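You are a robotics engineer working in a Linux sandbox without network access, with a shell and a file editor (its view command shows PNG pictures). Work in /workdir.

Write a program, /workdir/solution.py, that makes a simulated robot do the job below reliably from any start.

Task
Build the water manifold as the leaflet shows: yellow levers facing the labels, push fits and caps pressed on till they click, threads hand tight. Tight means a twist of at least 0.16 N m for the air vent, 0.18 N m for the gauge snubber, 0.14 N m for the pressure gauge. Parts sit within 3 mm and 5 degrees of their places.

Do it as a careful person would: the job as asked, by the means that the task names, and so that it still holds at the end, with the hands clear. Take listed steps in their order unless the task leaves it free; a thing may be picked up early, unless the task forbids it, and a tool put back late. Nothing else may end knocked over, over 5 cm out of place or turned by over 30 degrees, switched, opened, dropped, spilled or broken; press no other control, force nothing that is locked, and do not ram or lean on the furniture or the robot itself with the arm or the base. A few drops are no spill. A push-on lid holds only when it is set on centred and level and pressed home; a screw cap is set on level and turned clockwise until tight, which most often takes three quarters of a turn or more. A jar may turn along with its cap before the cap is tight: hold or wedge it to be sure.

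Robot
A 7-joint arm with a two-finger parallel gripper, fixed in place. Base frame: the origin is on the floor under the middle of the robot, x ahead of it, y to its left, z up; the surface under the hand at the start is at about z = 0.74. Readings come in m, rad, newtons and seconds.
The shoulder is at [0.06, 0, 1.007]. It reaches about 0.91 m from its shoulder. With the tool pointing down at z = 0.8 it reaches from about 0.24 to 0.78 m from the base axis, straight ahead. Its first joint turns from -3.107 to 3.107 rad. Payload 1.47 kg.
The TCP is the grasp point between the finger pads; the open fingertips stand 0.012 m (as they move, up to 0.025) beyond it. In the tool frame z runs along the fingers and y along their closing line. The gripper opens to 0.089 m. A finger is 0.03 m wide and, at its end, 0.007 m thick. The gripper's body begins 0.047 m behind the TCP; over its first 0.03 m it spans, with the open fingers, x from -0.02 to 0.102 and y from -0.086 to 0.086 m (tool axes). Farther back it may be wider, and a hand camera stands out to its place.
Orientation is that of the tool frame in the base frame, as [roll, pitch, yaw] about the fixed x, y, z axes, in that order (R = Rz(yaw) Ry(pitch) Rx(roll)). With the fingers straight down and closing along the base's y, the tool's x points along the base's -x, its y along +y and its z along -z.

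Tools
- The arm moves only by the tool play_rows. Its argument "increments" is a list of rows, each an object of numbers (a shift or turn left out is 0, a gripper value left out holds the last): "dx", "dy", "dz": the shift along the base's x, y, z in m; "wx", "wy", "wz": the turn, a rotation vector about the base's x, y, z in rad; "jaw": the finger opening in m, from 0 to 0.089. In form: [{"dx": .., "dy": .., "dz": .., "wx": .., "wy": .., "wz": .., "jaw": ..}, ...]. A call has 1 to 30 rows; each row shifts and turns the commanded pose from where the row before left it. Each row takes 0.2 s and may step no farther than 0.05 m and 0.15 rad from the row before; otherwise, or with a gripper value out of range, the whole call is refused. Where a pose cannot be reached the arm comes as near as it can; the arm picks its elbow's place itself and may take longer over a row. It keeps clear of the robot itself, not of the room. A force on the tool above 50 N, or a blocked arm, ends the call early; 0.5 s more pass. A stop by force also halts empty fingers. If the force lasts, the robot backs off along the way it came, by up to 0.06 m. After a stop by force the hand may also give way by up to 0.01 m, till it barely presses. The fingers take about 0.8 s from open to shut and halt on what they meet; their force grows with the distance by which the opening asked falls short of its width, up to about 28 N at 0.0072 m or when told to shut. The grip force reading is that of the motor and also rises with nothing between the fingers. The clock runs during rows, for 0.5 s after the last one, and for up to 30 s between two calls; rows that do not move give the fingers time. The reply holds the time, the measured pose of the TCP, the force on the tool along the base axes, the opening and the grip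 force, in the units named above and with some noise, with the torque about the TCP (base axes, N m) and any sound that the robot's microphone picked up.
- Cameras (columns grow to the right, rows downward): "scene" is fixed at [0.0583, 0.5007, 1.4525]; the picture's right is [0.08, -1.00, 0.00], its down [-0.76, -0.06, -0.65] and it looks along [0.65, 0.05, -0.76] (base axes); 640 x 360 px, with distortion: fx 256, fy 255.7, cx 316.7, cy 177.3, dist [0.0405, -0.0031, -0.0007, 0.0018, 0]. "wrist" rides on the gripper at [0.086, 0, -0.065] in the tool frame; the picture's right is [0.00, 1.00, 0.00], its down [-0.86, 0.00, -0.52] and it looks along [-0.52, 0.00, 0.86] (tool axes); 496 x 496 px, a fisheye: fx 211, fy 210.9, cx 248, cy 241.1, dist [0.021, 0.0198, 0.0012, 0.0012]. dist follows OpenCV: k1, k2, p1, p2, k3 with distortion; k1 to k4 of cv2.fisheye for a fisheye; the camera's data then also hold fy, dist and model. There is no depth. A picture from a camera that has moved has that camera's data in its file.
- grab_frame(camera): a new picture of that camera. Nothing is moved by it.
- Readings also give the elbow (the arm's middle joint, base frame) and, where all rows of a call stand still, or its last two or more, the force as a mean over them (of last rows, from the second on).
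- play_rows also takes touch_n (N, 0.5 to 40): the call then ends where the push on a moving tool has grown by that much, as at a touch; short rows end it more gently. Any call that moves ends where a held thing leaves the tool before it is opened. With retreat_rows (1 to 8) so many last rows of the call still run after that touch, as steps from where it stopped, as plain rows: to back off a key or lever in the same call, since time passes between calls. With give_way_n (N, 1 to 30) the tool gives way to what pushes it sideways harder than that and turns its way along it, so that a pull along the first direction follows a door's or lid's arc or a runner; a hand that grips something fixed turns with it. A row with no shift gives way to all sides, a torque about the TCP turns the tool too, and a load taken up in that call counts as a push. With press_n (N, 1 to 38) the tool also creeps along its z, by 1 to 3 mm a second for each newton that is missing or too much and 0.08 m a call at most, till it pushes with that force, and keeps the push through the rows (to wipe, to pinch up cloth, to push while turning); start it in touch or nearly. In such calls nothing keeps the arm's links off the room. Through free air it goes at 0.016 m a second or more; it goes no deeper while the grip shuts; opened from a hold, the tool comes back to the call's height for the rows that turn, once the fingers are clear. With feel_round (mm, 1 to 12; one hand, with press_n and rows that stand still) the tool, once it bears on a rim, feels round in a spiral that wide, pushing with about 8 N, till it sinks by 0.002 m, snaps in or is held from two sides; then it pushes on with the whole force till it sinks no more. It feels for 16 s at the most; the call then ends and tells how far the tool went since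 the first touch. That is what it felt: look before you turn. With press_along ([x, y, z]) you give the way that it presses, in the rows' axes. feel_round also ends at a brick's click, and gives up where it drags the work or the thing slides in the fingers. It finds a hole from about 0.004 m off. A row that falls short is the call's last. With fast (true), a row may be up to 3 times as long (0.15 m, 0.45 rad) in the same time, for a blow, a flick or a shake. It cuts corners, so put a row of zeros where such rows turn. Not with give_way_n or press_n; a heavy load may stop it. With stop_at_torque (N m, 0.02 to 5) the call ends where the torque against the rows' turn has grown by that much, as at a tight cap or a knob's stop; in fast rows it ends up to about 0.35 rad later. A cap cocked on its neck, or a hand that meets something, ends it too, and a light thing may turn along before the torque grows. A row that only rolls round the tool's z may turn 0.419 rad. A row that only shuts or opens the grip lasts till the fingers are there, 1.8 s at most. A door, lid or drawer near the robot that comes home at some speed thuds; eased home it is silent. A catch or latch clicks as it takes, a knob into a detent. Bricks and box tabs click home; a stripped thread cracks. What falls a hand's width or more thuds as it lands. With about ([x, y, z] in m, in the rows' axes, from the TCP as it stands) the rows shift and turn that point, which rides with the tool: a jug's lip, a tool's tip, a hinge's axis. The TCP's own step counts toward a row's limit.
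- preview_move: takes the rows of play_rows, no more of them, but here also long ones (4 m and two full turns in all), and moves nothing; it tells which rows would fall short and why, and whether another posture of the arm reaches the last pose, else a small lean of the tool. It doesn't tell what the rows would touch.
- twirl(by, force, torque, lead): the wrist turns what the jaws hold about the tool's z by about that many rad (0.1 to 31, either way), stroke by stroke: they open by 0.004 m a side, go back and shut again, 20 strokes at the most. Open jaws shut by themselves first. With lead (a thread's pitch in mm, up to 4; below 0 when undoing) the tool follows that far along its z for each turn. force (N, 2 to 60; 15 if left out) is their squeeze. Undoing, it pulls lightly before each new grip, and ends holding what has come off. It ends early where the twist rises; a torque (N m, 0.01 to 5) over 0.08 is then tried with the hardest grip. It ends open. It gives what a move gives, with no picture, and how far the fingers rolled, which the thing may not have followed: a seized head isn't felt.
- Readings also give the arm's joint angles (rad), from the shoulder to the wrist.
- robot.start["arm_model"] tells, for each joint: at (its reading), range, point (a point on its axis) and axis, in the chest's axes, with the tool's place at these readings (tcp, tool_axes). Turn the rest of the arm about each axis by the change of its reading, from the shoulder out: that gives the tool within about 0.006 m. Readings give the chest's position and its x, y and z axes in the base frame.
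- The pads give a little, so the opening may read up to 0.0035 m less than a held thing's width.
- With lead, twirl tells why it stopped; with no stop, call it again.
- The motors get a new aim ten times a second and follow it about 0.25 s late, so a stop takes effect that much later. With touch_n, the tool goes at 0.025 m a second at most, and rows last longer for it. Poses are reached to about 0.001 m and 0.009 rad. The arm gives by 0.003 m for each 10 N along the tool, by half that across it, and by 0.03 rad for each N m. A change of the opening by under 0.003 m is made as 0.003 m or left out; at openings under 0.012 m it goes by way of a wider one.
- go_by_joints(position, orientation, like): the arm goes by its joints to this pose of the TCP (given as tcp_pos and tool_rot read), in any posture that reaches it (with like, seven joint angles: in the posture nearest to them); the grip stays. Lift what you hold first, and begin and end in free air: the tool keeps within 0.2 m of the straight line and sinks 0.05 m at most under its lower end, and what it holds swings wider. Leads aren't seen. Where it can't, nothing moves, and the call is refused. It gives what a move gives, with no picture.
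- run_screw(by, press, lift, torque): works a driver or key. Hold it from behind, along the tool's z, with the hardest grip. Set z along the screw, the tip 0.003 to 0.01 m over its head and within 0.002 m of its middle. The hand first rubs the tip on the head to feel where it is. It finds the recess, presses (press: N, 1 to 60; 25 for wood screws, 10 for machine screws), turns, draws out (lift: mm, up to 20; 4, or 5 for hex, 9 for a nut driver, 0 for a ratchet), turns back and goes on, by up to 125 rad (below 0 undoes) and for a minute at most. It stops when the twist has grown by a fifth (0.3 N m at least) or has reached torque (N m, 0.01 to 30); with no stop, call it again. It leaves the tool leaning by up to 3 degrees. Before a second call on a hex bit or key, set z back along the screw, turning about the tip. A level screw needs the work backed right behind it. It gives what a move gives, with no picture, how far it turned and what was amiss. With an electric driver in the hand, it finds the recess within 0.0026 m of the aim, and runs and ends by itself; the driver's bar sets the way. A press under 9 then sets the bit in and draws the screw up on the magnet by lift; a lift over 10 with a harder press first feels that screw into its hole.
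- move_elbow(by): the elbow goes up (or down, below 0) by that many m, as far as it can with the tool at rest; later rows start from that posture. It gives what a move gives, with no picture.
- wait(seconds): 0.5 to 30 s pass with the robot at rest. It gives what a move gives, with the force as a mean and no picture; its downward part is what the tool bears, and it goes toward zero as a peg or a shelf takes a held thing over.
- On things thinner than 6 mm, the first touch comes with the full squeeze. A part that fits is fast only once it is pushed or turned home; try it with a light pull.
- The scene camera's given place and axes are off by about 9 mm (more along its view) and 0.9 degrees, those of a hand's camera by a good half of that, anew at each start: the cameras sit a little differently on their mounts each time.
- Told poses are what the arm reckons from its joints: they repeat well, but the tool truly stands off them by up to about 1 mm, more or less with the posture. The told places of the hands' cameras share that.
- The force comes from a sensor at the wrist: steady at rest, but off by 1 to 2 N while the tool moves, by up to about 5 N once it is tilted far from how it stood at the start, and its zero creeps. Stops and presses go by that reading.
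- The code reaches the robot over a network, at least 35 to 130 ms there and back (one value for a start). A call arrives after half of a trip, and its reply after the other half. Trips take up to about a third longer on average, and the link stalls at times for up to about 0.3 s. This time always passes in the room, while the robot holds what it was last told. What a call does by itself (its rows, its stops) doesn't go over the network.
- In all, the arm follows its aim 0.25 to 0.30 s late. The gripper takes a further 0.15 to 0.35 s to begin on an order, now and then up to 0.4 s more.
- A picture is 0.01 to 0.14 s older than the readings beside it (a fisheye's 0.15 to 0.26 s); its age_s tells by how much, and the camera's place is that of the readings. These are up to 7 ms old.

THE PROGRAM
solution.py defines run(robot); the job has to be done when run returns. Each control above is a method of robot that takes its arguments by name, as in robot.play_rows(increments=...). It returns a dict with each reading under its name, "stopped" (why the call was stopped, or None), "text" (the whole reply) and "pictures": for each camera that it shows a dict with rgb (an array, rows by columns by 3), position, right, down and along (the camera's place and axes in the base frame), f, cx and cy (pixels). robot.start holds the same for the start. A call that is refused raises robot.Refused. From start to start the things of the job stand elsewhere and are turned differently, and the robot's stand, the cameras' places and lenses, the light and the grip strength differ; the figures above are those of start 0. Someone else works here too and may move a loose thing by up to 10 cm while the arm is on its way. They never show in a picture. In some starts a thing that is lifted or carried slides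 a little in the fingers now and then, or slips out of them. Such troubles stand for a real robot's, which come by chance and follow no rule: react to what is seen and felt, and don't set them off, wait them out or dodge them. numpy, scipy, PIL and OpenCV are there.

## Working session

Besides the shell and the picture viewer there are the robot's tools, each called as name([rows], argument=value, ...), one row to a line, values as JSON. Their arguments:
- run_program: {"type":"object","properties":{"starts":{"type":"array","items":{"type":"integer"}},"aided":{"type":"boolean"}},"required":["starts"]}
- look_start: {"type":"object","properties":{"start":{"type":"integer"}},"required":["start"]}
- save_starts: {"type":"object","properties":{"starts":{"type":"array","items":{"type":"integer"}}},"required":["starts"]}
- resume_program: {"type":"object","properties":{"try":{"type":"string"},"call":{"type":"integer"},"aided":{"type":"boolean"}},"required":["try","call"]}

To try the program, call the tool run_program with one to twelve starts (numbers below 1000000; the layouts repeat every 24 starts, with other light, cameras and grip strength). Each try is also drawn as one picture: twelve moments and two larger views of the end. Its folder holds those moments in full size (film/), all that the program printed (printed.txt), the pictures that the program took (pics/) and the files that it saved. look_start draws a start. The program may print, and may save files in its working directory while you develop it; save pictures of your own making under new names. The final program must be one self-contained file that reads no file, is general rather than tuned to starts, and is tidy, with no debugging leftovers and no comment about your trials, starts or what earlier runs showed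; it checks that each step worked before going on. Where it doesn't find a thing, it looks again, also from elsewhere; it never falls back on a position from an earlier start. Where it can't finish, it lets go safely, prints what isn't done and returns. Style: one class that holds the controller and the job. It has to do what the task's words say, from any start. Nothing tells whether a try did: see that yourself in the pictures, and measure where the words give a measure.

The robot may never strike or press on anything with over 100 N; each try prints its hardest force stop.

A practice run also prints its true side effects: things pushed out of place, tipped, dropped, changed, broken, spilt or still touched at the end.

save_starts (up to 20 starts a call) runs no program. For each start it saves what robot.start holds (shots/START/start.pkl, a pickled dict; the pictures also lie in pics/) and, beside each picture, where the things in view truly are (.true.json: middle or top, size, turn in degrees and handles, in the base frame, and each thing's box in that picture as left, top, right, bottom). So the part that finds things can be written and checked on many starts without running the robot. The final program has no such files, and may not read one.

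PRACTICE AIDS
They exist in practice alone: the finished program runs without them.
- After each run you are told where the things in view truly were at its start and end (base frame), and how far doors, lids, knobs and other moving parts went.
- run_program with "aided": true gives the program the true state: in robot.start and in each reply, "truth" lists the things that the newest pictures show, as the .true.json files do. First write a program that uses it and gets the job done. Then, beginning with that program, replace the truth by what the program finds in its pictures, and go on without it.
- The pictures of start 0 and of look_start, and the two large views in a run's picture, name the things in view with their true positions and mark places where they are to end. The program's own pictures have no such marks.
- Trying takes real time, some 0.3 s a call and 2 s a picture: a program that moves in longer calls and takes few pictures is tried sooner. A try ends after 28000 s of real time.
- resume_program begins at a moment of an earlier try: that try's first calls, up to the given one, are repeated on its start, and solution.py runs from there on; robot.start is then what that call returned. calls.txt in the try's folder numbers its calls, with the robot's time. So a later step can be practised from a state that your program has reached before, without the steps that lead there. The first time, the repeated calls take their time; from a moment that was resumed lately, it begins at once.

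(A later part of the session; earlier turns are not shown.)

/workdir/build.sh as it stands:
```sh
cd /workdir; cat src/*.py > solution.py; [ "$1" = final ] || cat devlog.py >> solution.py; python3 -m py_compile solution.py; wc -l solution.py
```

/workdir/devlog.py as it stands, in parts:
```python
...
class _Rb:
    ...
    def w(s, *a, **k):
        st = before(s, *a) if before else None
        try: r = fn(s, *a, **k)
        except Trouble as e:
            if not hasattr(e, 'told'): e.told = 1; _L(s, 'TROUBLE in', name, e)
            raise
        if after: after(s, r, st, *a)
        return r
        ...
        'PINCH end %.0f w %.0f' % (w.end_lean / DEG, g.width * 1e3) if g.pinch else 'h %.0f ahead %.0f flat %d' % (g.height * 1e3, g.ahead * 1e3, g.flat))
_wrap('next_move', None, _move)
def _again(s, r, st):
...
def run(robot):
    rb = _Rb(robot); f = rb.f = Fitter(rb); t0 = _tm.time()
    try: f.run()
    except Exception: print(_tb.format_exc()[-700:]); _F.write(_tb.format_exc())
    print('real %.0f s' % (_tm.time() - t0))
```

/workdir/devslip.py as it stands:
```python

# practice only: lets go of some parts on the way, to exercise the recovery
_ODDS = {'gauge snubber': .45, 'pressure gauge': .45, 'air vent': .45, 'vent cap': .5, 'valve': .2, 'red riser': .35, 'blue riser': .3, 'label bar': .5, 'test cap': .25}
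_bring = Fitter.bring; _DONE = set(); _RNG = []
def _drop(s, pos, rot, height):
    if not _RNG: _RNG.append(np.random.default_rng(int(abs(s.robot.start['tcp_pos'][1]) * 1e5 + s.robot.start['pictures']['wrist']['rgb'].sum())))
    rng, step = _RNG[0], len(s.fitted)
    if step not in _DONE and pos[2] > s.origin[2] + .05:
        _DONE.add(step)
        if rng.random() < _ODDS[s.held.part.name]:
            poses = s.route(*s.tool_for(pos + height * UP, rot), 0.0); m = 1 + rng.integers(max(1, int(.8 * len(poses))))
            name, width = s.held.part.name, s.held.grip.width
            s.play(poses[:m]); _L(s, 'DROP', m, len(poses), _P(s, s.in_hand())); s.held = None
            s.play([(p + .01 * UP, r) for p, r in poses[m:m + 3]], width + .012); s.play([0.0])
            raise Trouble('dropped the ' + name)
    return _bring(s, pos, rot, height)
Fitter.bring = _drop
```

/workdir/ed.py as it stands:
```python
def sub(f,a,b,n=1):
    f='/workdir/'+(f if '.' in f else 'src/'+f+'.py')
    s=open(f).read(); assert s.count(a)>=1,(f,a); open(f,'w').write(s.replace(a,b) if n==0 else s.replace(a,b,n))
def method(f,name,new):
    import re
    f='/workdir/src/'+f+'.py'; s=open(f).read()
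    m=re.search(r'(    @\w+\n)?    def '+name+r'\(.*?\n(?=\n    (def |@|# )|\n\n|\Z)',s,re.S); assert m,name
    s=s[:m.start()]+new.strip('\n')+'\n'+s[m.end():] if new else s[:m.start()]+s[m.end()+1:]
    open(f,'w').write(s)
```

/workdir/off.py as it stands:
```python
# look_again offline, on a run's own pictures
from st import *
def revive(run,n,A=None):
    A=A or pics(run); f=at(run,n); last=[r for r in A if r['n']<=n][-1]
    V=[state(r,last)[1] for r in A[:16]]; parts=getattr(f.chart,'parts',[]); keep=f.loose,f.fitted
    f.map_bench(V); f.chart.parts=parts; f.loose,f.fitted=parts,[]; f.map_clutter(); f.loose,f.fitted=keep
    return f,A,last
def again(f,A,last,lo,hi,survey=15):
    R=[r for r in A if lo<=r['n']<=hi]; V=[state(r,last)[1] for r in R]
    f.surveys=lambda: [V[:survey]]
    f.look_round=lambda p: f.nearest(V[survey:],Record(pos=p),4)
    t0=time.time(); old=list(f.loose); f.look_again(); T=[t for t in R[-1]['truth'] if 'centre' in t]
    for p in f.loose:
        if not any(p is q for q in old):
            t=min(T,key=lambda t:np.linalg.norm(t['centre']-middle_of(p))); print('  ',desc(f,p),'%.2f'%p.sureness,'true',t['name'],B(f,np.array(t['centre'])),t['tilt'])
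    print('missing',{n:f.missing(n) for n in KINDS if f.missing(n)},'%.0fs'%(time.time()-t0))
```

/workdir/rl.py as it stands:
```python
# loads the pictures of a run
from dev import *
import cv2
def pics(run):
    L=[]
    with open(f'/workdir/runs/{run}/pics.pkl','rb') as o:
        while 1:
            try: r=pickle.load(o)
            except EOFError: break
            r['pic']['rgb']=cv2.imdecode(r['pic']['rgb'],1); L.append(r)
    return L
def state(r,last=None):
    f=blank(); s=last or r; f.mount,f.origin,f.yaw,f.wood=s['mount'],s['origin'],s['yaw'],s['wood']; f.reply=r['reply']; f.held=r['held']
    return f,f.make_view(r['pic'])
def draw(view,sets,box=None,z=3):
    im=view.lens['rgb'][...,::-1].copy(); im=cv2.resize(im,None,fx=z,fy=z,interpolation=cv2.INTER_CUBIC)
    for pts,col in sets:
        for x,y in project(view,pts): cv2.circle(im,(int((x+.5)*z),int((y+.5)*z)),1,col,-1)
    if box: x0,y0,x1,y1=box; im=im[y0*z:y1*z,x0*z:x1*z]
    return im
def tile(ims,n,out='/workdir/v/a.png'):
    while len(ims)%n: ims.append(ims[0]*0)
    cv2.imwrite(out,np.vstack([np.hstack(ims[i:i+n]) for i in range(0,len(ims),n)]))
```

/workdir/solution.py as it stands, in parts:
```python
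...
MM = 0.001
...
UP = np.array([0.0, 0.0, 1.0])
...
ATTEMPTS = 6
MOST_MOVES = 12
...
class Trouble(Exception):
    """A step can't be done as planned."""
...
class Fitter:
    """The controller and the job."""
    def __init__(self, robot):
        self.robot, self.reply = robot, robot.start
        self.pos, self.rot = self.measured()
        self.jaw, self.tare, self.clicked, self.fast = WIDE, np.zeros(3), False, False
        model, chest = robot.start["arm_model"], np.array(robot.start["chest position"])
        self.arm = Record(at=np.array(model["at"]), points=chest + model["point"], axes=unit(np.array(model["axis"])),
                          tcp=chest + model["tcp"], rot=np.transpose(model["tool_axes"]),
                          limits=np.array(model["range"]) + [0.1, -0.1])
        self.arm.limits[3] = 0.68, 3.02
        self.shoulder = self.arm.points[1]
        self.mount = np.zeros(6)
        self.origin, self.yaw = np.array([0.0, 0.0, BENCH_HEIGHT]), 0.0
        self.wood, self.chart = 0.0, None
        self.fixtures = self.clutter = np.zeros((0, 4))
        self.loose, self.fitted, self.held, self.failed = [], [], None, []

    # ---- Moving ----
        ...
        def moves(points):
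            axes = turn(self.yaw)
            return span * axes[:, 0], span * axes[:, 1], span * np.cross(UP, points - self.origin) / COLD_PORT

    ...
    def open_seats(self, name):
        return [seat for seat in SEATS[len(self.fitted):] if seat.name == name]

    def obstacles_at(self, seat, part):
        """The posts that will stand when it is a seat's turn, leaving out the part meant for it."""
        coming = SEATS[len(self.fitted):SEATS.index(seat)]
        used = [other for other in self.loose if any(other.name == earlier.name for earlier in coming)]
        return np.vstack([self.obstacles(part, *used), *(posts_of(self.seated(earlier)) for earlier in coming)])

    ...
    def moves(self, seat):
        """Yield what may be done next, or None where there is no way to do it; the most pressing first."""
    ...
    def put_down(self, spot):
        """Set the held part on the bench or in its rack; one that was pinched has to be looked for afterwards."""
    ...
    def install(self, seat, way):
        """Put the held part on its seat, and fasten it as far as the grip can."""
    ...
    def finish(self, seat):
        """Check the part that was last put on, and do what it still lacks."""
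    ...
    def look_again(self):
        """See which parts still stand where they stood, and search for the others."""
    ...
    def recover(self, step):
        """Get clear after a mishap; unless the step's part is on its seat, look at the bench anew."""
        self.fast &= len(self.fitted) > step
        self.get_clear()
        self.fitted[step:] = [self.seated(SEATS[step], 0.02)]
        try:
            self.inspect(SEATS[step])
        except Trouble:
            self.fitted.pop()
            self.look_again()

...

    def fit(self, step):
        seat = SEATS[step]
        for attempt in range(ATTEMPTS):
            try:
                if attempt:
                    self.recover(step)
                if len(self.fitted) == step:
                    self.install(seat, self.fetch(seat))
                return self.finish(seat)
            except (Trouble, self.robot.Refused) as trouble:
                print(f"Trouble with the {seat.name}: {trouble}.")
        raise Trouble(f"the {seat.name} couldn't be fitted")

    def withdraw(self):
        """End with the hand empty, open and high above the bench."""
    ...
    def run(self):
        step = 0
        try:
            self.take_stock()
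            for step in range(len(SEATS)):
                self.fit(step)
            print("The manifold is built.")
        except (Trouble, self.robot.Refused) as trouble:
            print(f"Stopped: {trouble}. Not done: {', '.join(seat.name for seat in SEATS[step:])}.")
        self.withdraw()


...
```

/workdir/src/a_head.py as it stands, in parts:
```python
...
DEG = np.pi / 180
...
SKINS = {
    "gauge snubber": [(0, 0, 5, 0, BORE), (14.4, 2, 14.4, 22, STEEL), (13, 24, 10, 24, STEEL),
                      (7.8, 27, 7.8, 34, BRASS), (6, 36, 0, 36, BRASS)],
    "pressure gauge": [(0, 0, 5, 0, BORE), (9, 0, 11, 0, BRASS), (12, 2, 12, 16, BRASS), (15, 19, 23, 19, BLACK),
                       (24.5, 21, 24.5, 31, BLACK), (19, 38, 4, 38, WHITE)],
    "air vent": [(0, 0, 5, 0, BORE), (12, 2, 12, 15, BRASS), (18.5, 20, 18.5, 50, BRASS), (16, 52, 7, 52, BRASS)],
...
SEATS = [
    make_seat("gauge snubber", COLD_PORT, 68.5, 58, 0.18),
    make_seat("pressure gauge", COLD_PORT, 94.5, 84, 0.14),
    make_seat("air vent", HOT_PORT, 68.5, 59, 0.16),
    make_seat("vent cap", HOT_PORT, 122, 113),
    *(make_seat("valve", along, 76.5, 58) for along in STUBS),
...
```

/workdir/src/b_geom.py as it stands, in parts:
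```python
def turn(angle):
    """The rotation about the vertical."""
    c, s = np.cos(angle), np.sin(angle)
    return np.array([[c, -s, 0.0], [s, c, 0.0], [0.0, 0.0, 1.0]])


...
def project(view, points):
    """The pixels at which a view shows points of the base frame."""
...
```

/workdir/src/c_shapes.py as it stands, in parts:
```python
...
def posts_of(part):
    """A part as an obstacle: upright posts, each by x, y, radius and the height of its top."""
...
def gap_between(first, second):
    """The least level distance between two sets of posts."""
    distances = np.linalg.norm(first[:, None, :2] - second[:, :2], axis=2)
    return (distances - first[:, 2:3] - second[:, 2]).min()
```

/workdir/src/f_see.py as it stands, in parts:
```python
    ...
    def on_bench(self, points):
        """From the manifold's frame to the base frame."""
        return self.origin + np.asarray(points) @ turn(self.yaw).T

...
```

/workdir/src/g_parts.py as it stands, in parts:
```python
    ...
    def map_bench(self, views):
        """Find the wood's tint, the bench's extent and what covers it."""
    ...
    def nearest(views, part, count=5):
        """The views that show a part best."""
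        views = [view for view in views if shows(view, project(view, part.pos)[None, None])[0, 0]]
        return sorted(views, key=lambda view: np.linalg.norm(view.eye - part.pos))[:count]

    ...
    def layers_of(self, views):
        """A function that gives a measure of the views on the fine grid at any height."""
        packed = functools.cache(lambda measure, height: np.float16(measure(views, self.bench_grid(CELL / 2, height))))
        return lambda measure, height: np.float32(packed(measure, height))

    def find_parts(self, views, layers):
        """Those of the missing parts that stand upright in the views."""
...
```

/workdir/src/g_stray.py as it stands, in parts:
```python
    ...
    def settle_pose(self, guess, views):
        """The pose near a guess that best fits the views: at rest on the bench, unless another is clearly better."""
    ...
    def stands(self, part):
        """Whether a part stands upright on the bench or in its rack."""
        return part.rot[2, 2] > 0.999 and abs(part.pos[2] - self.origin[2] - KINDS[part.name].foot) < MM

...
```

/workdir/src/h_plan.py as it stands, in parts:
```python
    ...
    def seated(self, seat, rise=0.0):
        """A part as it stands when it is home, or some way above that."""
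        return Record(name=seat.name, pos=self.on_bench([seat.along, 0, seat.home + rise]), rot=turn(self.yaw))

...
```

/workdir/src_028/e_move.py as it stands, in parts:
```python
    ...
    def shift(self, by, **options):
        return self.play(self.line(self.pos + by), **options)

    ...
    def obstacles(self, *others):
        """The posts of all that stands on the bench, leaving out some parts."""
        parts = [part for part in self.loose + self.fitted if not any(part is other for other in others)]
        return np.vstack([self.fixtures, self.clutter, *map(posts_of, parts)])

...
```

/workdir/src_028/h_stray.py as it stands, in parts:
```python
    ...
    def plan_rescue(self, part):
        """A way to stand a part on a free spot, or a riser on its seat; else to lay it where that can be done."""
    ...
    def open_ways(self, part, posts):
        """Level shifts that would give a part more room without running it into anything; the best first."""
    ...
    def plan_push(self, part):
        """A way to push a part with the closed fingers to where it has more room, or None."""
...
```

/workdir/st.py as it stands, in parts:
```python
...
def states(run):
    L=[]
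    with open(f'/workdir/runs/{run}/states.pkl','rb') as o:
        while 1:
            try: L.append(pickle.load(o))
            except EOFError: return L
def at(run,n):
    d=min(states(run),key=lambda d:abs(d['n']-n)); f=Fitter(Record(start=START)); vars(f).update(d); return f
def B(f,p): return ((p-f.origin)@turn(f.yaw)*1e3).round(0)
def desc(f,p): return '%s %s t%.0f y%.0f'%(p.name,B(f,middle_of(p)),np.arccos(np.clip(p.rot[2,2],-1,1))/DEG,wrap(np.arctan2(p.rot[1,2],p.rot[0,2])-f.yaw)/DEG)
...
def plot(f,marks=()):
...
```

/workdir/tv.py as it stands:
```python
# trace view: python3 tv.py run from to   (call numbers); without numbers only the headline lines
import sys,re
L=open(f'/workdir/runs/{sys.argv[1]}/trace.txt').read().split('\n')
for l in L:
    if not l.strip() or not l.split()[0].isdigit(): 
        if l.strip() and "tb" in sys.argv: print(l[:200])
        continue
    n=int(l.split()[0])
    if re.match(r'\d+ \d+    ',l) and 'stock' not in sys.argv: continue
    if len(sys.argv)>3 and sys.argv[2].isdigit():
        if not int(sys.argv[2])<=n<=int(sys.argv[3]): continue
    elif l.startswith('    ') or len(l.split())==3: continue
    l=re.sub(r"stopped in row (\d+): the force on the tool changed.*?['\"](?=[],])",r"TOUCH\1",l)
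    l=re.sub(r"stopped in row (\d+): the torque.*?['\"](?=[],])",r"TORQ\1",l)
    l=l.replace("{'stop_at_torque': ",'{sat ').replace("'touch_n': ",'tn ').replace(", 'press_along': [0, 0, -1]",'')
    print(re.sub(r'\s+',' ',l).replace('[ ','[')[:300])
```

```bash
cd /workdir && export OMP_NUM_THREADS=1 && cat > t82.py <<'E'
# perception regression: first survey and first looks-again of some runs, against what the run itself found
from off import *
import re
for d in sorted(glob.glob('runs/029_start*'))[int(sys.argv[1])::2]:
    run=d[5:]
    try: S=states(run)
    except FileNotFoundError: continue
    if not S: continue
    A=pics(run); f=at(run,S[0]['n']); last=A[20]; V=[state(r,last)[1] for r in A[:17]]; old=f.chart.parts
    f.map_bench(V); f.loose,f.fitted=[],[]; P=f.find_parts(V,f.layers_of(V)); f.chart.parts=old; chart=f.chart
    M=[min((q for q in old if q.name==p.name),key=lambda q:np.linalg.norm(q.pos-p.pos)) for p in P]
    print(run,len(P),'max shift %.2f mm'%max(np.linalg.norm(q.pos-p.pos)*1e3 for p,q in zip(P,M)),'sure ratio %.2f..%.2f min %.2f'%(min(p.sureness/q.sureness for p,q in zip(P,M)),max(p.sureness/q.sureness for p,q in zip(P,M)),min(p.sureness for p in P)),flush=True)
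    for s in S[:9]:
        f=at(run,s['n']); f.chart=chart
        for p in f.loose:
            if p.name in SKINS and not f.stands(p):
                W=[state(r,last)[1] for r in A if r['n']<=s['n']][-20:]; W=W[-4:]+f.nearest(W[:-4],p,3); q=f.settle_pose(p,W)
                print('    ',desc(f,p),'%.2f'%p.sureness,'->',desc(f,q)[len(p.name):],'%.2f'%q.sureness,flush=True)
E
(python3 t82.py 0 > o0.txt 2>&1 & python3 t82.py 1 > o1.txt 2>&1; wait); cat o0.txt o1.txt | awk '!s[substr($0,1,34)]++'
```

```text
029_start168 20 max shift 0.00 mm sure ratio 0.97..1.01 min 0.19
     test cap [ 97. -84.   9.] t180 y-135 0.19 ->  [ 97. -84.   9.] t180 y45 0.18
     test cap [ 60. -98.   9.] t180 y-135 0.21 ->  [ 60. -98.   9.] t180 y45 0.20
     test cap [ 122. -224.   12.] t90 y-32 0.13 ->  [ 122. -224.   12.] t90 y-33 0.13
     test cap [ 135. -224.   12.] t90 y-60 0.26 ->  [ 135. -224.   12.] t90 y-60 0.26
     test cap [  20. -101.    9.] t180 y-135 0.20 ->  [  20. -101.    9.] t180 y45 0.20
     test cap [  25. -123.   10.] t180 y0 0.20 ->  [  25. -123.   10.] t180 y0 0.20
     test cap [  28. -140.   12.] t90 y-150 0.16 ->  [  28. -140.   12.] t90 y-150 0.16
029_start170 20 max shift 0.00 mm sure ratio 0.96..1.02 min 0.18
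029_start172 20 max shift 0.00 mm sure ratio 0.97..1.03 min 0.18
     air vent [-145. -104.   32.] t35 y-99 0.10 ->  [-145. -104.   32.] t35 y-99 0.10
     air vent [-175. -102.   32.] t39 y-89 0.11 ->  [-175. -102.   32.] t39 y-89 0.11
     blue riser [-142.  -75.   13.] t84 y120 0.19 ->  [-142.  -75.   13.] t84 y120 0.19
     blue riser [-182.  -98.    9.] t90 y161 0.19 ->  [-182.  -98.    9.] t90 y161 0.19
     blue riser [-190. -223.    9.] t90 y135 0.25 ->  [-190. -223.    9.] t90 y135 0.25
029_start176 20 max shift 0.00 mm sure ratio 0.97..1.01 min 0.19
     gauge snubber [  83. -132.   14.] t90 y41 0.20 ->  [  83. -132.   14.] t90 y41 0.20
     gauge snubber [ 120. -163.   14.] t90 y60 0.15 ->  [ 120. -163.   14.] t90 y60 0.15
     pressure gauge [93. 85. 18.] t180 y0 0.18 ->  [93. 85. 18.] t180 y0 0.18
     pressure gauge [167.  74.  18.] t180 y0 0.19 ->  [167.  74.  18.] t180 y0 0.19
     pressure gauge [160.  72.  18.] t180 y0 0.18 ->  [160.  72.  18.] t180 y0 0.18
     pressure gauge [ 122. -163.   18.] t180 y0 0.18 ->  [ 122. -163.   18.] t180 y0 0.18
     pressure gauge [ 119. -162.   24.] t90 y-121 0.21 ->  [ 119. -162.   24.] t90 y-121 0.21
029_start169 20 max shift 0.00 mm sure ratio 0.98..1.03 min 0.21
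     vent cap [ 325. -143.    9.] t90 y-93 0.21 ->  [ 325. -143.    9.] t90 y-93 0.21
029_start171 20 max shift 0.00 mm sure ratio 0.97..1.01 min 0.19
029_start173 20 max shift 0.04 mm sure ratio 0.98..1.01 min 0.21
029_start175 20 max shift 0.00 mm sure ratio 0.97..1.05 min 0.17
029_start179 20 max shift 0.06 mm sure ratio 0.98..1.06 min 0.19
     pressure gauge [ 303. -124.   25.] t160 y35 0.16 ->  [ 303. -124.   25.] t161 y36 0.16
     pressure gauge [ 234. -239.   25.] t90 y91 0.21 ->  [ 234. -239.   25.] t90 y91 0.21
     blue riser [ -49. -190.   28.] t116 y-95 0.11 ->  [ -49. -190.   28.] t116 y-95 0.11
     blue riser [ -82. -214.    9.] t90 y-1 0.23 ->  [ -82. -214.    9.] t90 y-1 0.23
```

```bash
cd /workdir && export OMP_NUM_THREADS=1 && cat > t83.py <<'E'
from off import *
def get(run,n,name):
    run='029_start'+run; f=at(run,n); f.failed=[]
    return f,[p for p in f.loose if p.name==name][-1]
if __name__=='__main__':
  ims=[]
  for a in (('176',1416,'red riser'),('169',292,'vent cap')):
    f,p=get(*a); ims.append(plot(f,[p])); posts=f.obstacles(p)
    print(desc(f,p),'gap %.1f'%(gap_between(posts_of(p),posts)*1e3),[(s@turn(f.yaw)*1e3).round(0)[:2].tolist() for s in f.open_ways(p,posts)])
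  tile(ims,1)
E
python3 t83.py
```

```text
red riser [-143. -110.    9.] t88 y175 gap 1.7 [[-42.0, 42.0], [-15.0, 26.0], [-69.0, 40.0], [-5.0, 19.0], [-0.0, 20.0], [5.0, 19.0], [15.0, 26.0], [-87.0, 23.0], [97.0, 26.0], [21.0, 21.0], [26.0, 15.0]]
vent cap [ 325. -143.    9.] t90 y-93 gap 7.4 [[-58.0, -15.0], [-78.0, -45.0], [-85.0, -85.0], [-40.0, 0.0], [-29.0, 8.0], [-26.0, 15.0]]
```

View /workdir/v/a.png

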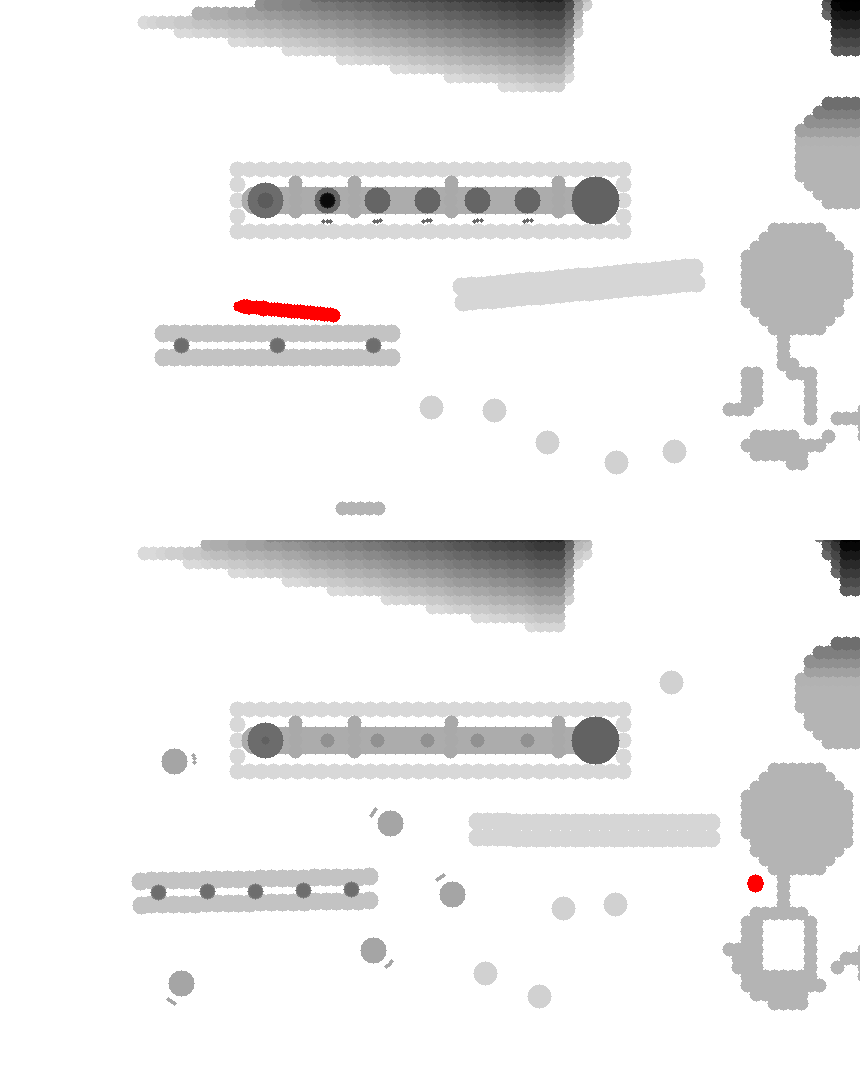

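```bash
cd /workdir && for f in $(grep -l "DROP.*label bar\|label bar isn't between" runs/*/trace.txt); do echo $f; grep -A400 "DROP.*label bar\|label bar isn't between" $f | grep "DROP.*label\|between\|AGAIN" | head -2 | cut -c1-150; done; echo; grep -c "isn't between" runs/02[0-79]*/printed.txt | awk -F: '{n++; s+=$2} END {print n,s}'; grep -h "isn't between" runs/02[0-79]*/printed.txt | sort | uniq -c; ls v | head -30
```

```text
runs/020_start25/trace.txt
475 965 TROUBLE in pick the label bar isn't between the fingers
runs/020_start29/trace.txt
460 969 TROUBLE in pick the label bar isn't between the fingers
runs/023_start73/trace.txt
212 396 DROP 1 11 label bar [163.4 -90.1  49.4] yaw -0.3 tilt 0.0
runs/023_start74/trace.txt
190 344 DROP 4 10 label bar [111.  -69.9 108.9] yaw 0.1 tilt 0.1
runs/023_start76/trace.txt
205 385 DROP 7 28 label bar [128.8 -83.2  94.5] yaw 145.5 tilt 1.3
runs/023_start77/trace.txt
200 371 DROP 8 11 label bar [ 27.5  -9.3 200.7] yaw 0.5 tilt 0.2
runs/023_start78/trace.txt
196 364 DROP 1 10 label bar [155.5 -73.3  55. ] yaw 8.3 tilt 0.1
runs/025_start122/trace.txt
2545 5004 DROP 6 12 label bar [107.9 -68.3 196.5] yaw -0.1 tilt 0.4
2599 5087 AGAIN 67s missing {} ['label bar [ 61.8 -75.5   0. ] yaw 7.1 tilt 0.0 0.37']
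runs/025_start125/trace.txt
1213 2356 DROP 9 12 label bar [ 19.8 -26.3 217.4] yaw -0.0 tilt 0.1
1323 2554 AGAIN 110s missing {} ['test cap [170.1  77.5   0. ] yaw 0.0 tilt 0.0 0.16']
runs/029_start171/trace.txt
587 1111 DROP 8 13 label bar [ 66.1 -74.4 197.1] yaw -0.2 tilt 0.1
696 1285 AGAIN 208s missing {'label bar': 1} []
runs/029_start172/trace.txt
1267 2480 DROP 14 30 label bar [ 96.1 -59.6 218.3] yaw 107.3 tilt 3.4
1386 2690 AGAIN 256s missing {'label bar': 1} ['test cap [ 136.8 -180.9    0. ] yaw 45.0 tilt 0.0 0.17']
runs/029_start173/trace.txt
975 1851 TROUBLE in put_down the label bar isn't between the fingers
1031 1941 AGAIN 81s missing {} ['label bar [ 111.  -185.1    0. ] yaw -1.3 tilt 0.0 0.40']

63 18
      1 Trouble with the gauge snubber: the gauge snubber isn't between the fingers.
      1 Trouble with the gauge snubber: the valve isn't between the fingers.
      2 Trouble with the label bar: the label bar isn't between the fingers.
      3 Trouble with the pressure gauge: the pressure gauge isn't between the fingers.
      2 Trouble with the test cap: the test cap isn't between the fingers.
      5 Trouble with the valve: the valve isn't between the fingers.
      1 Trouble with the vent cap: the vent cap isn't between the fingers.
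      2 Trying again: the label bar isn't between the fingers.
      1 Trying again: the test cap isn't between the fingers.
a.png
b.png
c.png
scenes.png
w0.png
wrists.png
```

```bash
cd /workdir && export OMP_NUM_THREADS=1 && cat > t84.py <<'E'
from st import *
A=pics('029_start179')[:17]; ims=[]
for r in (A[0],):
    f,v=state(r,A[-1])
    u,s=np.meshgrid(np.arange(-.33,.2,.0005),np.arange(.36,0,-.0005))
    g=f.on_bench(np.dstack([u,.125+s*.5-.1*(u-.1)*0,s*.866]))
    ims.append(cv2.remap(v.rgb,project(v,g).astype(np.float32),None,cv2.INTER_CUBIC)[...,::-1])
tile(ims,1)
E
python3 t84.py; ls runs | grep -i "00[0-9]" | head; ls *.png 2>/dev/null | head
```

```text
002_start1
003_start0
004_start0
005_start0
006_start0
007_start0
008_start0
009_start0
```

```bash
cd /workdir && export OMP_NUM_THREADS=1 && grep -B5 -A1 "label bar isn't between" runs/020_start25/trace.txt | cut -c1-260; grep -B7 -A1 "label bar isn't between" runs/029_start173/trace.txt | cut -c1-260; cat > t85.py <<'E'
from st import *
for run,n in (('023_start73',212),('023_start74',190),('023_start76',205),('023_start77',200),('023_start78',196),('025_start125',1213)):
    A=[r for r in pics(run) if r['n']>n+3]; f,_=state(A[0])
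    T=[t for r in A[:20] for t in r['truth'] if t['name']=='label bar']
    print(run,T and (B(f,np.array(T[0]['centre'])),T[0]['tilt'],round(T[0]['yaw']-f.yaw/DEG)))
E
python3 t85.py; cat runs/002_start1/printed.txt | head -5; ls runs/00[3-5]_start0/pics | head -20
```

```text
    471 956.6 1  foot [ 122.8 -192.7  113.8] e [-0.7 -0.5 -0.1] F [ 0.6 -0.1  0. ] T -0.03 g 35.3 j3 0.3 
    472 957.4 1  foot [ 123.5 -191.3  114.1] e [ 0.3 -0.1  0.2] F [ 0.7 -0.3  0. ] T -0.02 g 35.3 j3 0.3 
    473 958.2 1  foot [ 122.6 -192.6  113.7] e [-0.7 -0.2 -0.2] F [ 0.8 -0.1  0. ] T -0.03 g 35.3 j3 0.3 
    474 963.6 4 {'touch_n': 5} foot [ 123.6 -192.2   -6.5] e [ 0.4 -0.7  0.2] F [ 0.7 -0.1 -0.2] T -0.03 g 35.3 j3 0.1 
    475 965.0 1  foot [ 123.6 -192.1   -6.5] e [ 0.4 -0.6  0.2] F [ 0.9 -0.2 -0.1] T -0.02 g 24.8 j3 0.1 
475 965 TROUBLE in pick the label bar isn't between the fingers
475 965 recover
    969 1840.2 2 {'touch_n': 5} tcp [232.9 -71.6  27.7] e [ 0.3  0.6 -0. ] F [ 0.2 -0.1  0.4] T 0.02 g 41.7 j3 0.5 
    970 1842.4 1  tcp [233.  -71.6  27.8] e [0.3 0.5 0.1] F [ 0.1 -0.1  0.4] T 0.01 g 32.1 j3 0.5 
    971 1843.6 3  foot [162.8 -74.2  27.8] e [-0.5  0.2 -0.1] F [-0.1 -0.1 -0.6] T 0.02 g 32.1 j3 0.5 
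971 1844 put_down
    972 1846.3 9  foot [ 109.7 -187.7   65.9] e [ 0.   0.4 -0.1] F [ 0.1  0.  -0.4] T 0.01 g 32.1 j3 0.6 
    974 1848.2 1  foot [ 109.8 -187.5   66.2] e [0.2 0.5 0.2] F [ 0.   0.  -0.1] T 0.01 g 32.1 j3 0.6 
    975 1851.4 2 {'touch_n': 4} foot [ 109.9 -186.6   10.3] e [0.9 1.  6.4] F [-0.3 -0.2  2.7] T 0.01 g 0.0 j3 0.6 ["stopped in row 2: the force on the tool changed by as much as was asked; the commanded pose now lies on the row's line, as far along as the too
975 1851 TROUBLE in put_down the label bar isn't between the fingers
975 1851 recover
023_start73 (array([163., -95.,   7.]), 0, -358)
023_start74 (array([111., -70.,   7.]), 0, 0)
023_start76 (array([142., -89.,  27.]), 50, -211)
023_start77 (array([ 20., -82.,   7.]), 0, -370)
023_start78 (array([153., -75.,   7.]), 0, -352)
025_start125 (array([ -3.,   2., 125.]), 0, -360)
runs/003_start0/pics:
000_scene.json
000_scene.png
000_wrist.json
000_wrist.png
002_wrist.json
002_wrist.png
004_wrist.json
004_wrist.png
007_wrist.json
007_wrist.png
009_wrist.json
009_wrist.png
011_wrist.json
011_wrist.png
013_wrist.json
013_wrist.png
016_wrist.json
016_wrist.png
017_scene.jsoncat: runs/002_start1/printed.txt: No such file or directory
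```

View /workdir/v/a.png

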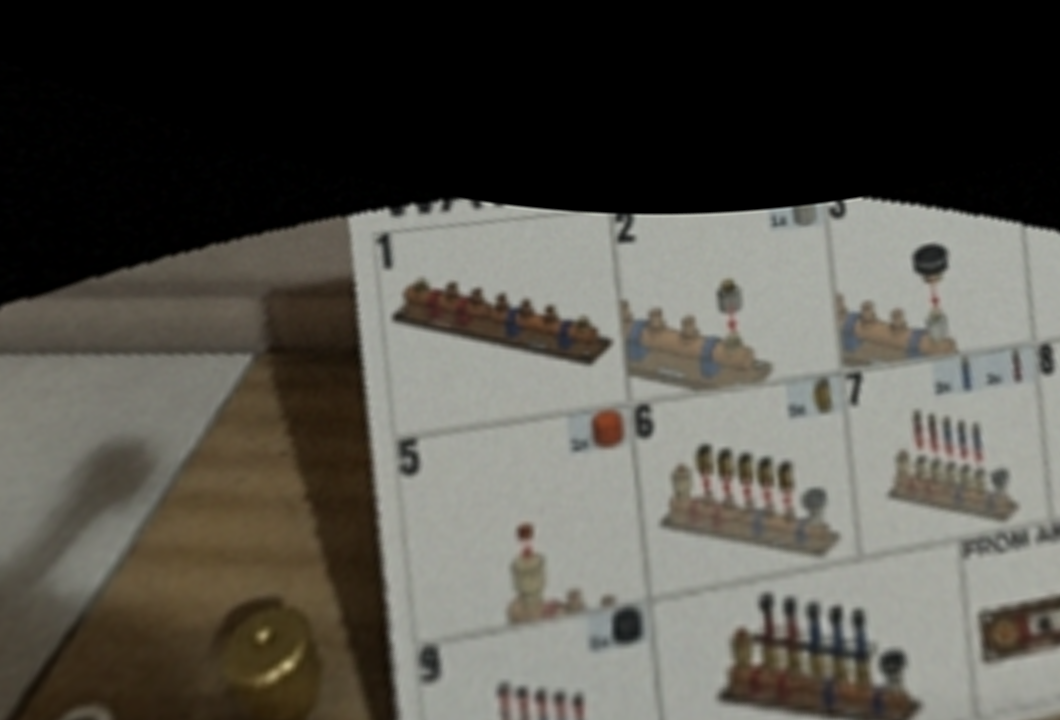

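```bash
cd /workdir && export OMP_NUM_THREADS=1 && cat > t86.py <<'E'
from t83 import *
f,p=get('176',1416,'red riser')
for k in range(3):
    q=[q for q in f.loose if q.name=='blue riser'][0]; f.loose=[r for r in f.loose if r is not q]; f.fixtures=np.vstack([f.fixtures,posts_of(f.seated(SEATS[11+k]))])
    t0=time.time(); w=f.plan_rescue(p); print(k,say(f,w),'%.0fs'%(time.time()-t0),flush=True)
    if not w and k==2: w=f.plan_push(p); print(w and w.shift@turn(f.yaw)*1e3,'%.0fs'%(time.time()-t0))
E
python3 t86.py
```

```text
0 NONE 2s
1 NONE 2s
2 NONE 2s
[94.     0.028  0.   ] 41s
```

```bash
cd /workdir && python3 tv.py 029_start175 | cut -c1-170 | grep -v LOCATE | head -50; grep -B5 "didn't get" runs/029_start175/trace.txt | cut -c1-200;  grep -B6 "didn't get" runs/029_start176/trace.txt | cut -c1-200
```

```text
53 95 STOCK 20 origin [517.7 338.1 740. ] yaw 315.07 mount [-2.6 -2.9 -0.2 8.5 0.3 -5.3]
53 95 MOVE test cap [-86.3 -52.1 0. ] yaw 44.9 tilt 0.0 > [134. -152. 0.] tilt 0 lean 12 head -0 cost 8.9 h 4 ahead 8 flat 0
71 151 MOVE gauge snubber [259.5 -252.1 0. ] yaw 44.9 tilt 0.0 > [165. 0. 58.] tilt 0 lean 25 head -60 cost 1.1 h 4 ahead 0 flat 0
80 169 DROP 9 18 gauge snubber [236.3 -134.6 72.1] yaw 89.8 tilt 0.2
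82 172 TROUBLE in enter dropped the gauge snubber
91 190 INSPECT ('gauge snubber [167.6 0. 48.6] yaw 0.0 tilt 0.0', 'rise -9.4', '0.00') clicked False 
153 332 AGAIN 261s missing {} ['gauge snubber [225.5 -105.2 0. ] yaw 44.9 tilt 0.0 0.17']
153 332 MOVE gauge snubber [225.5 -105.2 0. ] yaw 44.9 tilt 0.0 > [165. 0. 58.] tilt 0 lean 25 head 7 cost 2.8 h 11 ahead 0 flat 0
159 346 TROUBLE in pick the fingers didn't get the gauge snubber
167 358 INSPECT ('gauge snubber [162.1 -0. 52.6] yaw 0.0 tilt 0.0', 'rise -5.4', '0.00') clicked False 
    154 339.4 11  tcp [ 225.5 -110.7   89.6] e [-0.5  0.5 -0.3] F [-0.2  0.4 -0.2] T -0.01 g 88.8 j3 0.7 
156 340 LOCATE gauge snubber 0.17 [0.2 0.  0. ]
    157 342.3 2  tcp [ 225.7 -110.9   89.7] e [-0.5  0.2 -0.2] F [-0.1  0.4  0. ] T 0.0 g 38.9 j3 0.7 
    158 344.9 2 {'touch_n': 5} tcp [ 225.7 -110.9   40. ] e [-0.5  0.2 -0.1] F [0.1 0.6 0.1] T 0.0 g 38.9 j3 0.6 
    159 346.3 1  tcp [ 225.4 -110.7   39.8] e [-0.6  0.6 -0.3] F [-0.1  0.5 -0.1] T 0.0 g 0.0 j3 0.6 
159 346 TROUBLE in pick the fingers didn't get the gauge snubber
    349 780.3 10  tcp [ 237.  -191.9   89.3] e [-0.4 -0.6 -0.2] F [ 0.  -0.5  1.3] T -0.01 g 88.9 j3 0.5 
351 781 LOCATE pressure gauge 0.15 [-1.4  0.6  0. ]
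    352 783.2 2  tcp [ 236.8 -191.8   87.5] e [-0.5 -0.4 -0.1] F [ 0.  -0.1  1.6] T -0.04 g 60.1 j3 0.4 
    353 784.1 1  tcp [ 236.6 -190.8   87.6] e [-0.2  0.1 -0. ] F [ 0.1 -0.3  1.3] T -0.02 g 60.1 j3 0.4 
    354 786.7 2 {'touch_n': 5} tcp [ 237.3 -191.2   38.8] e [-0.  -0.7  0.1] F [ 0.  -0.5  1.4] T -0.02 g 60.1 j3 0.1 
    355 788.6 1  tcp [ 237.3 -191.3   38.7] e [-0.1 -0.7 -0. ] F [ 0.1 -0.4  1.6] T -0.02 g 0.0 j3 0.1 
355 789 TROUBLE in pick the fingers didn't get the pressure gauge
```

```bash
cd /workdir && cat > e1.py <<'E'
from ed import *
sub('d_class','''        self.loose, self.fitted, self.held, self.failed = [], [], None, []
''','''        self.seats, self.loose, self.fitted, self.held, self.failed = list(SEATS), [], [], None, []
''')
sub('h_plan','for seat in SEATS[len(self.fitted):] if','for seat in self.seats[len(self.fitted):] if')
sub('h_plan','SEATS[len(self.fitted):SEATS.index(seat)]','self.seats[len(self.fitted):self.seats.index(seat)]')
method('h_plan','next_move','''
    def next_move(self, step):
        """The way to fit a part on a step's seat, or else to move one first.

        The leaflet leaves the risers' order free: where one can't be got at, one of the other colour goes first.
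        """
        seats, name = self.seats, self.seats[step].name
        others = [k for k in range(step, len(seats)) if seats[k].name != name and "riser" in name and "riser" in seats[k].name]
        for other in [step, *others[:1]]:
            seats[step], seats[other] = seats[other], seats[step]
            if way := next(filter(None, self.moves(seats[step])), None):
                return way
        self.failed.clear()
        raise Trouble(f"there is no {name} within grasp")
''')
sub('i_job','SEATS.index(seat)','self.seats.index(seat)')
sub('i_job','SEATS[step]','self.seats[step]',0)
sub('i_job','SEATS[step:]','self.seats[step:]',0)
method('i_job','fetch','''
    def fetch(self, step):
        """Take a step's part, standing parts up or moving them aside first if need be; return the way to fit it."""
        for _ in range(MOST_MOVES):
            way = self.next_move(step)
            try:
                (self.pick if way.grip else self.push)(way)
            except Trouble:
                self.failed.append(way)
                raise
            if way.grip:
                if np.linalg.norm((way.pos - self.seated(self.seats[step]).pos)[:2]) < 3 * MM:
                    return way
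                self.put_down(way)
            if not way.grip or way.grip.pinch:
                self.look_again()
        raise Trouble("it can't be got at")
''')
method('i_job','fit','''
    def fit(self, step):
        for attempt in range(ATTEMPTS):
            try:
                if attempt:
                    self.recover(step)
                if len(self.fitted) == step:
                    way = self.fetch(step)
                    self.install(self.seats[step], way)
                return self.finish(self.seats[step])
            except (Trouble, self.robot.Refused) as trouble:
                print(f"Trouble with the {self.seats[step].name}: {trouble}.")
        raise Trouble(f"the {self.seats[step].name} couldn't be fitted")
''')
sub('devslip.py','p + .01 * UP, r) for p, r in poses[m:m + 3]','p + .003 * UP, r) for p, r in poses[m:m + 3]')
sub('devlog.py',"print('real %.0f s' % (_tm.time() - t0))","import resource; print('real %.0f s, cpu %.0f s, peak %d MB' % (_tm.time() - t0, _tm.process_time(), resource.getrusage(0).ru_maxrss // 1024))")
E
python3 e1.py && cat > devorder.py <<'E'

_init = Fitter.__init__
def _in(s, robot):
    _init(s, robot); s.seats[9:14] = [SEATS[k] for k in (11, 13, 9, 12, 10)]
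Fitter.__init__ = _in
_ODDS.update({'gauge snubber': 0, 'pressure gauge': 0, 'air vent': 0, 'vent cap': 0, 'valve': 0, 'red riser': .6, 'blue riser': 0.1, 'label bar': 0, 'test cap': 0})
E
sh build.sh && cat devslip.py devorder.py >> solution.py && python3 -m py_compile solution.py && rm -rf src_030 && cp -r src src_030; awk 'length>120' src/*.py | wc -l
```

```text
2060 solution.py
19
```

run_program(starts=[192,196,198,203], aided=true)

```text
start 192: the program ran to its end; ended at 4150 s after 1937 calls; force stops 0; side effects: none; picture: runs/030_start192/film.png
truly, at the start (base frame, m): label bar middle [0.657, 0.283, 0.747], turned -45.0 degrees; push-fit valve middle [0.297, 0.456, 0.77], turned -46.0 degrees; red riser middle [0.374, 0.474, 0.799], turned -42.0 degrees; test cap middle [0.459, 0.269, 0.75], turned 43.0 degrees; push-fit valve middle [0.327, 0.422, 0.77], turned -53.0 degrees; red riser middle [0.445, 0.41, 0.799], turned -42.0 degrees; test cap middle [0.488, 0.21, 0.75], turned 125.0 degrees; push-fit valve middle [0.377, 0.354, 0.77], turned 97.0 degrees; blue riser middle [0.338, 0.507, 0.799], turned -42.0 degrees; test cap middle [0.545, 0.122, 0.75], turned -48.0 degrees; push-fit valve middle [0.254, 0.413, 0.77], turned 166.0 degrees; blue riser middle [0.48, 0.378, 0.799], turned -42.0 degrees; test cap middle [0.518, 0.256, 0.75], turned 143.0 degrees; push-fit valve middle [0.379, 0.569, 0.77], turned -97.0 degrees; blue riser middle [0.409, 0.442, 0.799], turned -42.0 degrees; test cap middle [0.598, 0.249, 0.75], turned -119.0 degrees
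truly, at the end (base frame, m): label bar middle [0.657, 0.283, 0.747], turned -45.0 degrees; push-fit valve middle [0.654, 0.407, 0.828], turned -45.0 degrees; red riser middle [0.587, 0.481, 0.889], turned -58.0 degrees; test cap middle [0.459, 0.269, 0.75], turned 43.0 degrees; push-fit valve middle [0.619, 0.442, 0.828], turned -44.0 degrees; red riser middle [0.551, 0.516, 0.889], turned -118.0 degrees; test cap middle [0.488, 0.21, 0.75], turned 125.0 degrees; push-fit valve middle [0.548, 0.513, 0.828], turned -45.0 degrees; blue riser middle [0.622, 0.446, 0.889], turned 95.0 degrees; test cap middle [0.545, 0.122, 0.75], turned -48.0 degrees; push-fit valve middle [0.69, 0.372, 0.828], turned -45.0 degrees; blue riser middle [0.693, 0.375, 0.889], turned -81.0 degrees; test cap middle [0.518, 0.256, 0.75], turned 143.0 degrees; push-fit valve middle [0.583, 0.478, 0.828], turned -47.0 degrees; blue riser middle [0.584, 0.672, 0.749], turned 33.0 degrees; test cap middle [0.598, 0.249, 0.75], turned -119.0 degrees
Trouble with the valve: the valve isn't between the fingers.
Trouble with the valve: the valve isn't between the fingers.
Trouble with the valve: the arm was stopped: stopped in row 27: the held thing left the tool; the commanded pose is now the measured one.
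Trouble with the valve: the valve isn't between the fingers.
Trouble with the red riser: dropped the red riser.
Trouble with the blue riser: dropped the blue riser.
Trouble with the blue riser: there is no blue riser within grasp.
Trouble with the blue riser: there is no blue riser within grasp.
Trouble with the blue riser: there is no blue riser within grasp.
Trouble with the blue riser: there is no blue riser within grasp.
Trouble with the blue riser: there is no blue riser within grasp.
Trouble with the blue riser: there is no blue riser within grasp.
Stopped: the blue riser couldn't be fitted. Not done: blue riser, label bar, test cap, test cap, test cap, test cap, test cap.
real 6430 s, cpu 3453 s, peak 487 MB

start 196: the program ran to its end; ended at 3305 s after 1673 calls; force stops 0; side effects: none; picture: runs/030_start196/film.png
truly, at the start (base frame, m): label bar middle [0.554, 0.369, 0.747], turned 131.0 degrees; push-fit valve middle [0.205, 0.546, 0.77], turned 165.0 degrees; red riser middle [0.273, 0.589, 0.799], turned -45.0 degrees; test cap middle [0.337, 0.396, 0.75], turned 67.0 degrees; push-fit valve middle [0.454, 0.719, 0.77], turned -151.0 degrees; red riser middle [0.341, 0.521, 0.799], turned -45.0 degrees; test cap middle [0.449, 0.479, 0.75], turned -47.0 degrees; push-fit valve middle [0.176, 0.493, 0.77], turned 38.0 degrees; blue riser middle [0.239, 0.623, 0.799], turned -45.0 degrees; test cap middle [0.409, 0.541, 0.75], turned 121.0 degrees; push-fit valve middle [0.287, 0.448, 0.77], turned 58.0 degrees; blue riser middle [0.375, 0.487, 0.799], turned -45.0 degrees; test cap middle [0.495, 0.347, 0.75], turned -27.0 degrees; push-fit valve middle [0.32, 0.686, 0.77], turned -65.0 degrees; blue riser middle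 [0.307, 0.555, 0.799], turned -45.0 degrees; test cap middle [0.494, 0.28, 0.75], turned -40.0 degrees
truly, at the end (base frame, m): label bar middle [0.515, 0.553, 0.865], turned -45.0 degrees; push-fit valve middle [0.583, 0.478, 0.828], turned -45.0 degrees; red riser middle [0.481, 0.587, 0.889], turned 130.0 degrees; test cap middle [0.48, 0.587, 0.935], turned 74.0 degrees; push-fit valve middle [0.513, 0.549, 0.828], turned -46.0 degrees; red riser middle [0.445, 0.623, 0.889], turned -52.0 degrees; test cap middle [0.551, 0.516, 0.935], turned 30.0 degrees; push-fit valve middle [0.442, 0.619, 0.828], turned -45.0 degrees; blue riser middle [0.587, 0.481, 0.889], turned -119.0 degrees; test cap middle [0.586, 0.481, 0.935], turned -32.0 degrees; push-fit valve middle [0.548, 0.513, 0.828], turned -46.0 degrees; blue riser middle [0.516, 0.552, 0.889], turned -61.0 degrees; test cap middle [0.445, 0.624, 0.935], turned -5.0 degrees; push-fit valve middle [0.477, 0.584, 0.828], turned -45.0 degrees; blue riser middle [0.551, 0.516, 0.889], turned -54.0 degrees; test cap middle [0.516, 0.552, 0.935], turned -18.0 degrees
Trouble with the air vent: the air vent isn't where it was.
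Trouble with the blue riser: dropped the blue riser.
Trouble with the red riser: dropped the red riser.
Trouble with the test cap: the hand met something on its way to the test cap.
The manifold is built.
real 3815 s, cpu 1219 s, peak 431 MB

start 198: the program ran to its end; ended at 2358 s after 1141 calls; force stops 0; side effects: none; picture: runs/030_start198/film.png
truly, at the start (base frame, m): label bar middle [0.632, -0.234, 0.747], turned -82.0 degrees; push-fit valve middle [0.45, -0.136, 0.77], turned 63.0 degrees; red riser middle [0.549, 0.14, 0.799], turned -86.0 degrees; test cap middle [0.476, 0.153, 0.75], turned -63.0 degrees; push-fit valve middle [0.617, 0.146, 0.77], turned -160.0 degrees; red riser middle [0.555, 0.044, 0.799], turned -86.0 degrees; test cap middle [0.546, -0.101, 0.75], turned 65.0 degrees; push-fit valve middle [0.676, 0.208, 0.77], turned 95.0 degrees; blue riser middle [0.546, 0.188, 0.799], turned -86.0 degrees; test cap middle [0.489, -0.188, 0.75], turned -111.0 degrees; push-fit valve middle [0.423, 0.126, 0.77], turned -23.0 degrees; blue riser middle [0.558, -0.004, 0.799], turned -86.0 degrees; test cap middle [0.469, -0.351, 0.75], turned -161.0 degrees; push-fit valve middle [0.624, 0.011, 0.77], turned -69.0 degrees; blue riser middle [0.552, 0.092, 0.799], turned -86.0 degrees; test cap middle [0.553, -0.197, 0.75], turned -175.0 degrees
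truly, at the end (base frame, m): label bar middle [0.632, -0.234, 0.747], turned -82.0 degrees; push-fit valve middle [0.7, -0.175, 0.828], turned -90.0 degrees; red riser middle [0.705, 0.025, 0.889], turned -63.0 degrees; test cap middle [0.476, 0.153, 0.75], turned -63.0 degrees; push-fit valve middle [0.7, -0.075, 0.828], turned -90.0 degrees; red riser middle [0.781, 0.015, 0.749], turned -13.0 degrees; test cap middle [0.546, -0.101, 0.75], turned 65.0 degrees; push-fit valve middle [0.7, -0.125, 0.828], turned -90.0 degrees; blue riser middle [0.705, -0.175, 0.889], turned -79.0 degrees; test cap middle [0.489, -0.188, 0.75], turned -111.0 degrees; push-fit valve middle [0.7, 0.025, 0.828], turned -90.0 degrees; blue riser middle [0.705, -0.076, 0.889], turned -124.0 degrees; test cap middle [0.469, -0.351, 0.75], turned -161.0 degrees; push-fit valve middle [0.7, -0.025, 0.828], turned -90.0 degrees; blue riser middle [0.705, -0.125, 0.889], turned -94.0 degrees; test cap middle [0.553, -0.197, 0.75], turned -175.0 degrees
Trouble with the red riser: dropped the red riser.
Trouble with the red riser: dropped the red riser.
Trouble with the red riser: there is no red riser within grasp.
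Trouble with the red riser: there is no red riser within grasp.
Trouble with the red riser: there is no red riser within grasp.
Trouble with the red riser: there is no red riser within grasp.
Trouble with the red riser: there is no red riser within grasp.
Stopped: the red riser couldn't be fitted. Not done: red riser, label bar, test cap, test cap, test cap, test cap, test cap.
real 3247 s, cpu 1271 s, peak 456 MB

start 203: the program ran to its end; ended at 2322 s after 1217 calls; force stops 0; side effects: none; picture: runs/030_start203/film.png
truly, at the start (base frame, m): label bar middle [0.551, 0.318, 0.747], turned -45.0 degrees; push-fit valve middle [0.406, 0.706, 0.77], turned -84.0 degrees; red riser middle [0.293, 0.519, 0.799], turned -51.0 degrees; test cap middle [0.386, 0.315, 0.75], turned 134.0 degrees; push-fit valve middle [0.347, 0.243, 0.77], turned 136.0 degrees; red riser middle [0.353, 0.445, 0.799], turned -51.0 degrees; test cap middle [0.511, 0.236, 0.75], turned 19.0 degrees; push-fit valve middle [0.322, 0.63, 0.77], turned 19.0 degrees; blue riser middle [0.263, 0.557, 0.799], turned -51.0 degrees; test cap middle [0.31, 0.28, 0.75], turned 8.0 degrees; push-fit valve middle [0.207, 0.465, 0.77], turned 53.0 degrees; blue riser middle [0.383, 0.407, 0.799], turned -51.0 degrees; test cap middle [0.468, 0.301, 0.75], turned 100.0 degrees; push-fit valve middle [0.26, 0.427, 0.77], turned -49.0 degrees; blue riser middle [0.323, 0.482, 0.799], turned -51.0 degrees; test cap middle [0.426, 0.202, 0.75], turned -42.0 degrees
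truly, at the end (base frame, m): label bar middle [0.516, 0.481, 0.865], turned -46.0 degrees; push-fit valve middle [0.583, 0.407, 0.828], turned -44.0 degrees; red riser middle [0.481, 0.517, 0.889], turned -162.0 degrees; test cap middle [0.446, 0.553, 0.935], turned 136.0 degrees; push-fit valve middle [0.548, 0.443, 0.828], turned -46.0 degrees; red riser middle [0.446, 0.552, 0.889], turned -59.0 degrees; test cap middle [0.586, 0.411, 0.935], turned 56.0 degrees; push-fit valve middle [0.513, 0.478, 0.828], turned -45.0 degrees; blue riser middle [0.587, 0.411, 0.889], turned -126.0 degrees; test cap middle [0.552, 0.447, 0.935], turned 22.0 degrees; push-fit valve middle [0.477, 0.513, 0.828], turned -46.0 degrees; blue riser middle [0.516, 0.481, 0.889], turned -66.0 degrees; test cap middle [0.516, 0.481, 0.935], turned 122.0 degrees; push-fit valve middle [0.442, 0.549, 0.828], turned -45.0 degrees; blue riser middle [0.552, 0.446, 0.889], turned -20.0 degrees; test cap middle [0.481, 0.517, 0.935], turned -13.0 degrees
Trouble with the pressure gauge: the pressure gauge isn't where it was.
Trouble with the blue riser: dropped the blue riser.
Trouble with the red riser: dropped the red riser.
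The manifold is built.
real 2797 s, cpu 829 s, peak 413 MB
```

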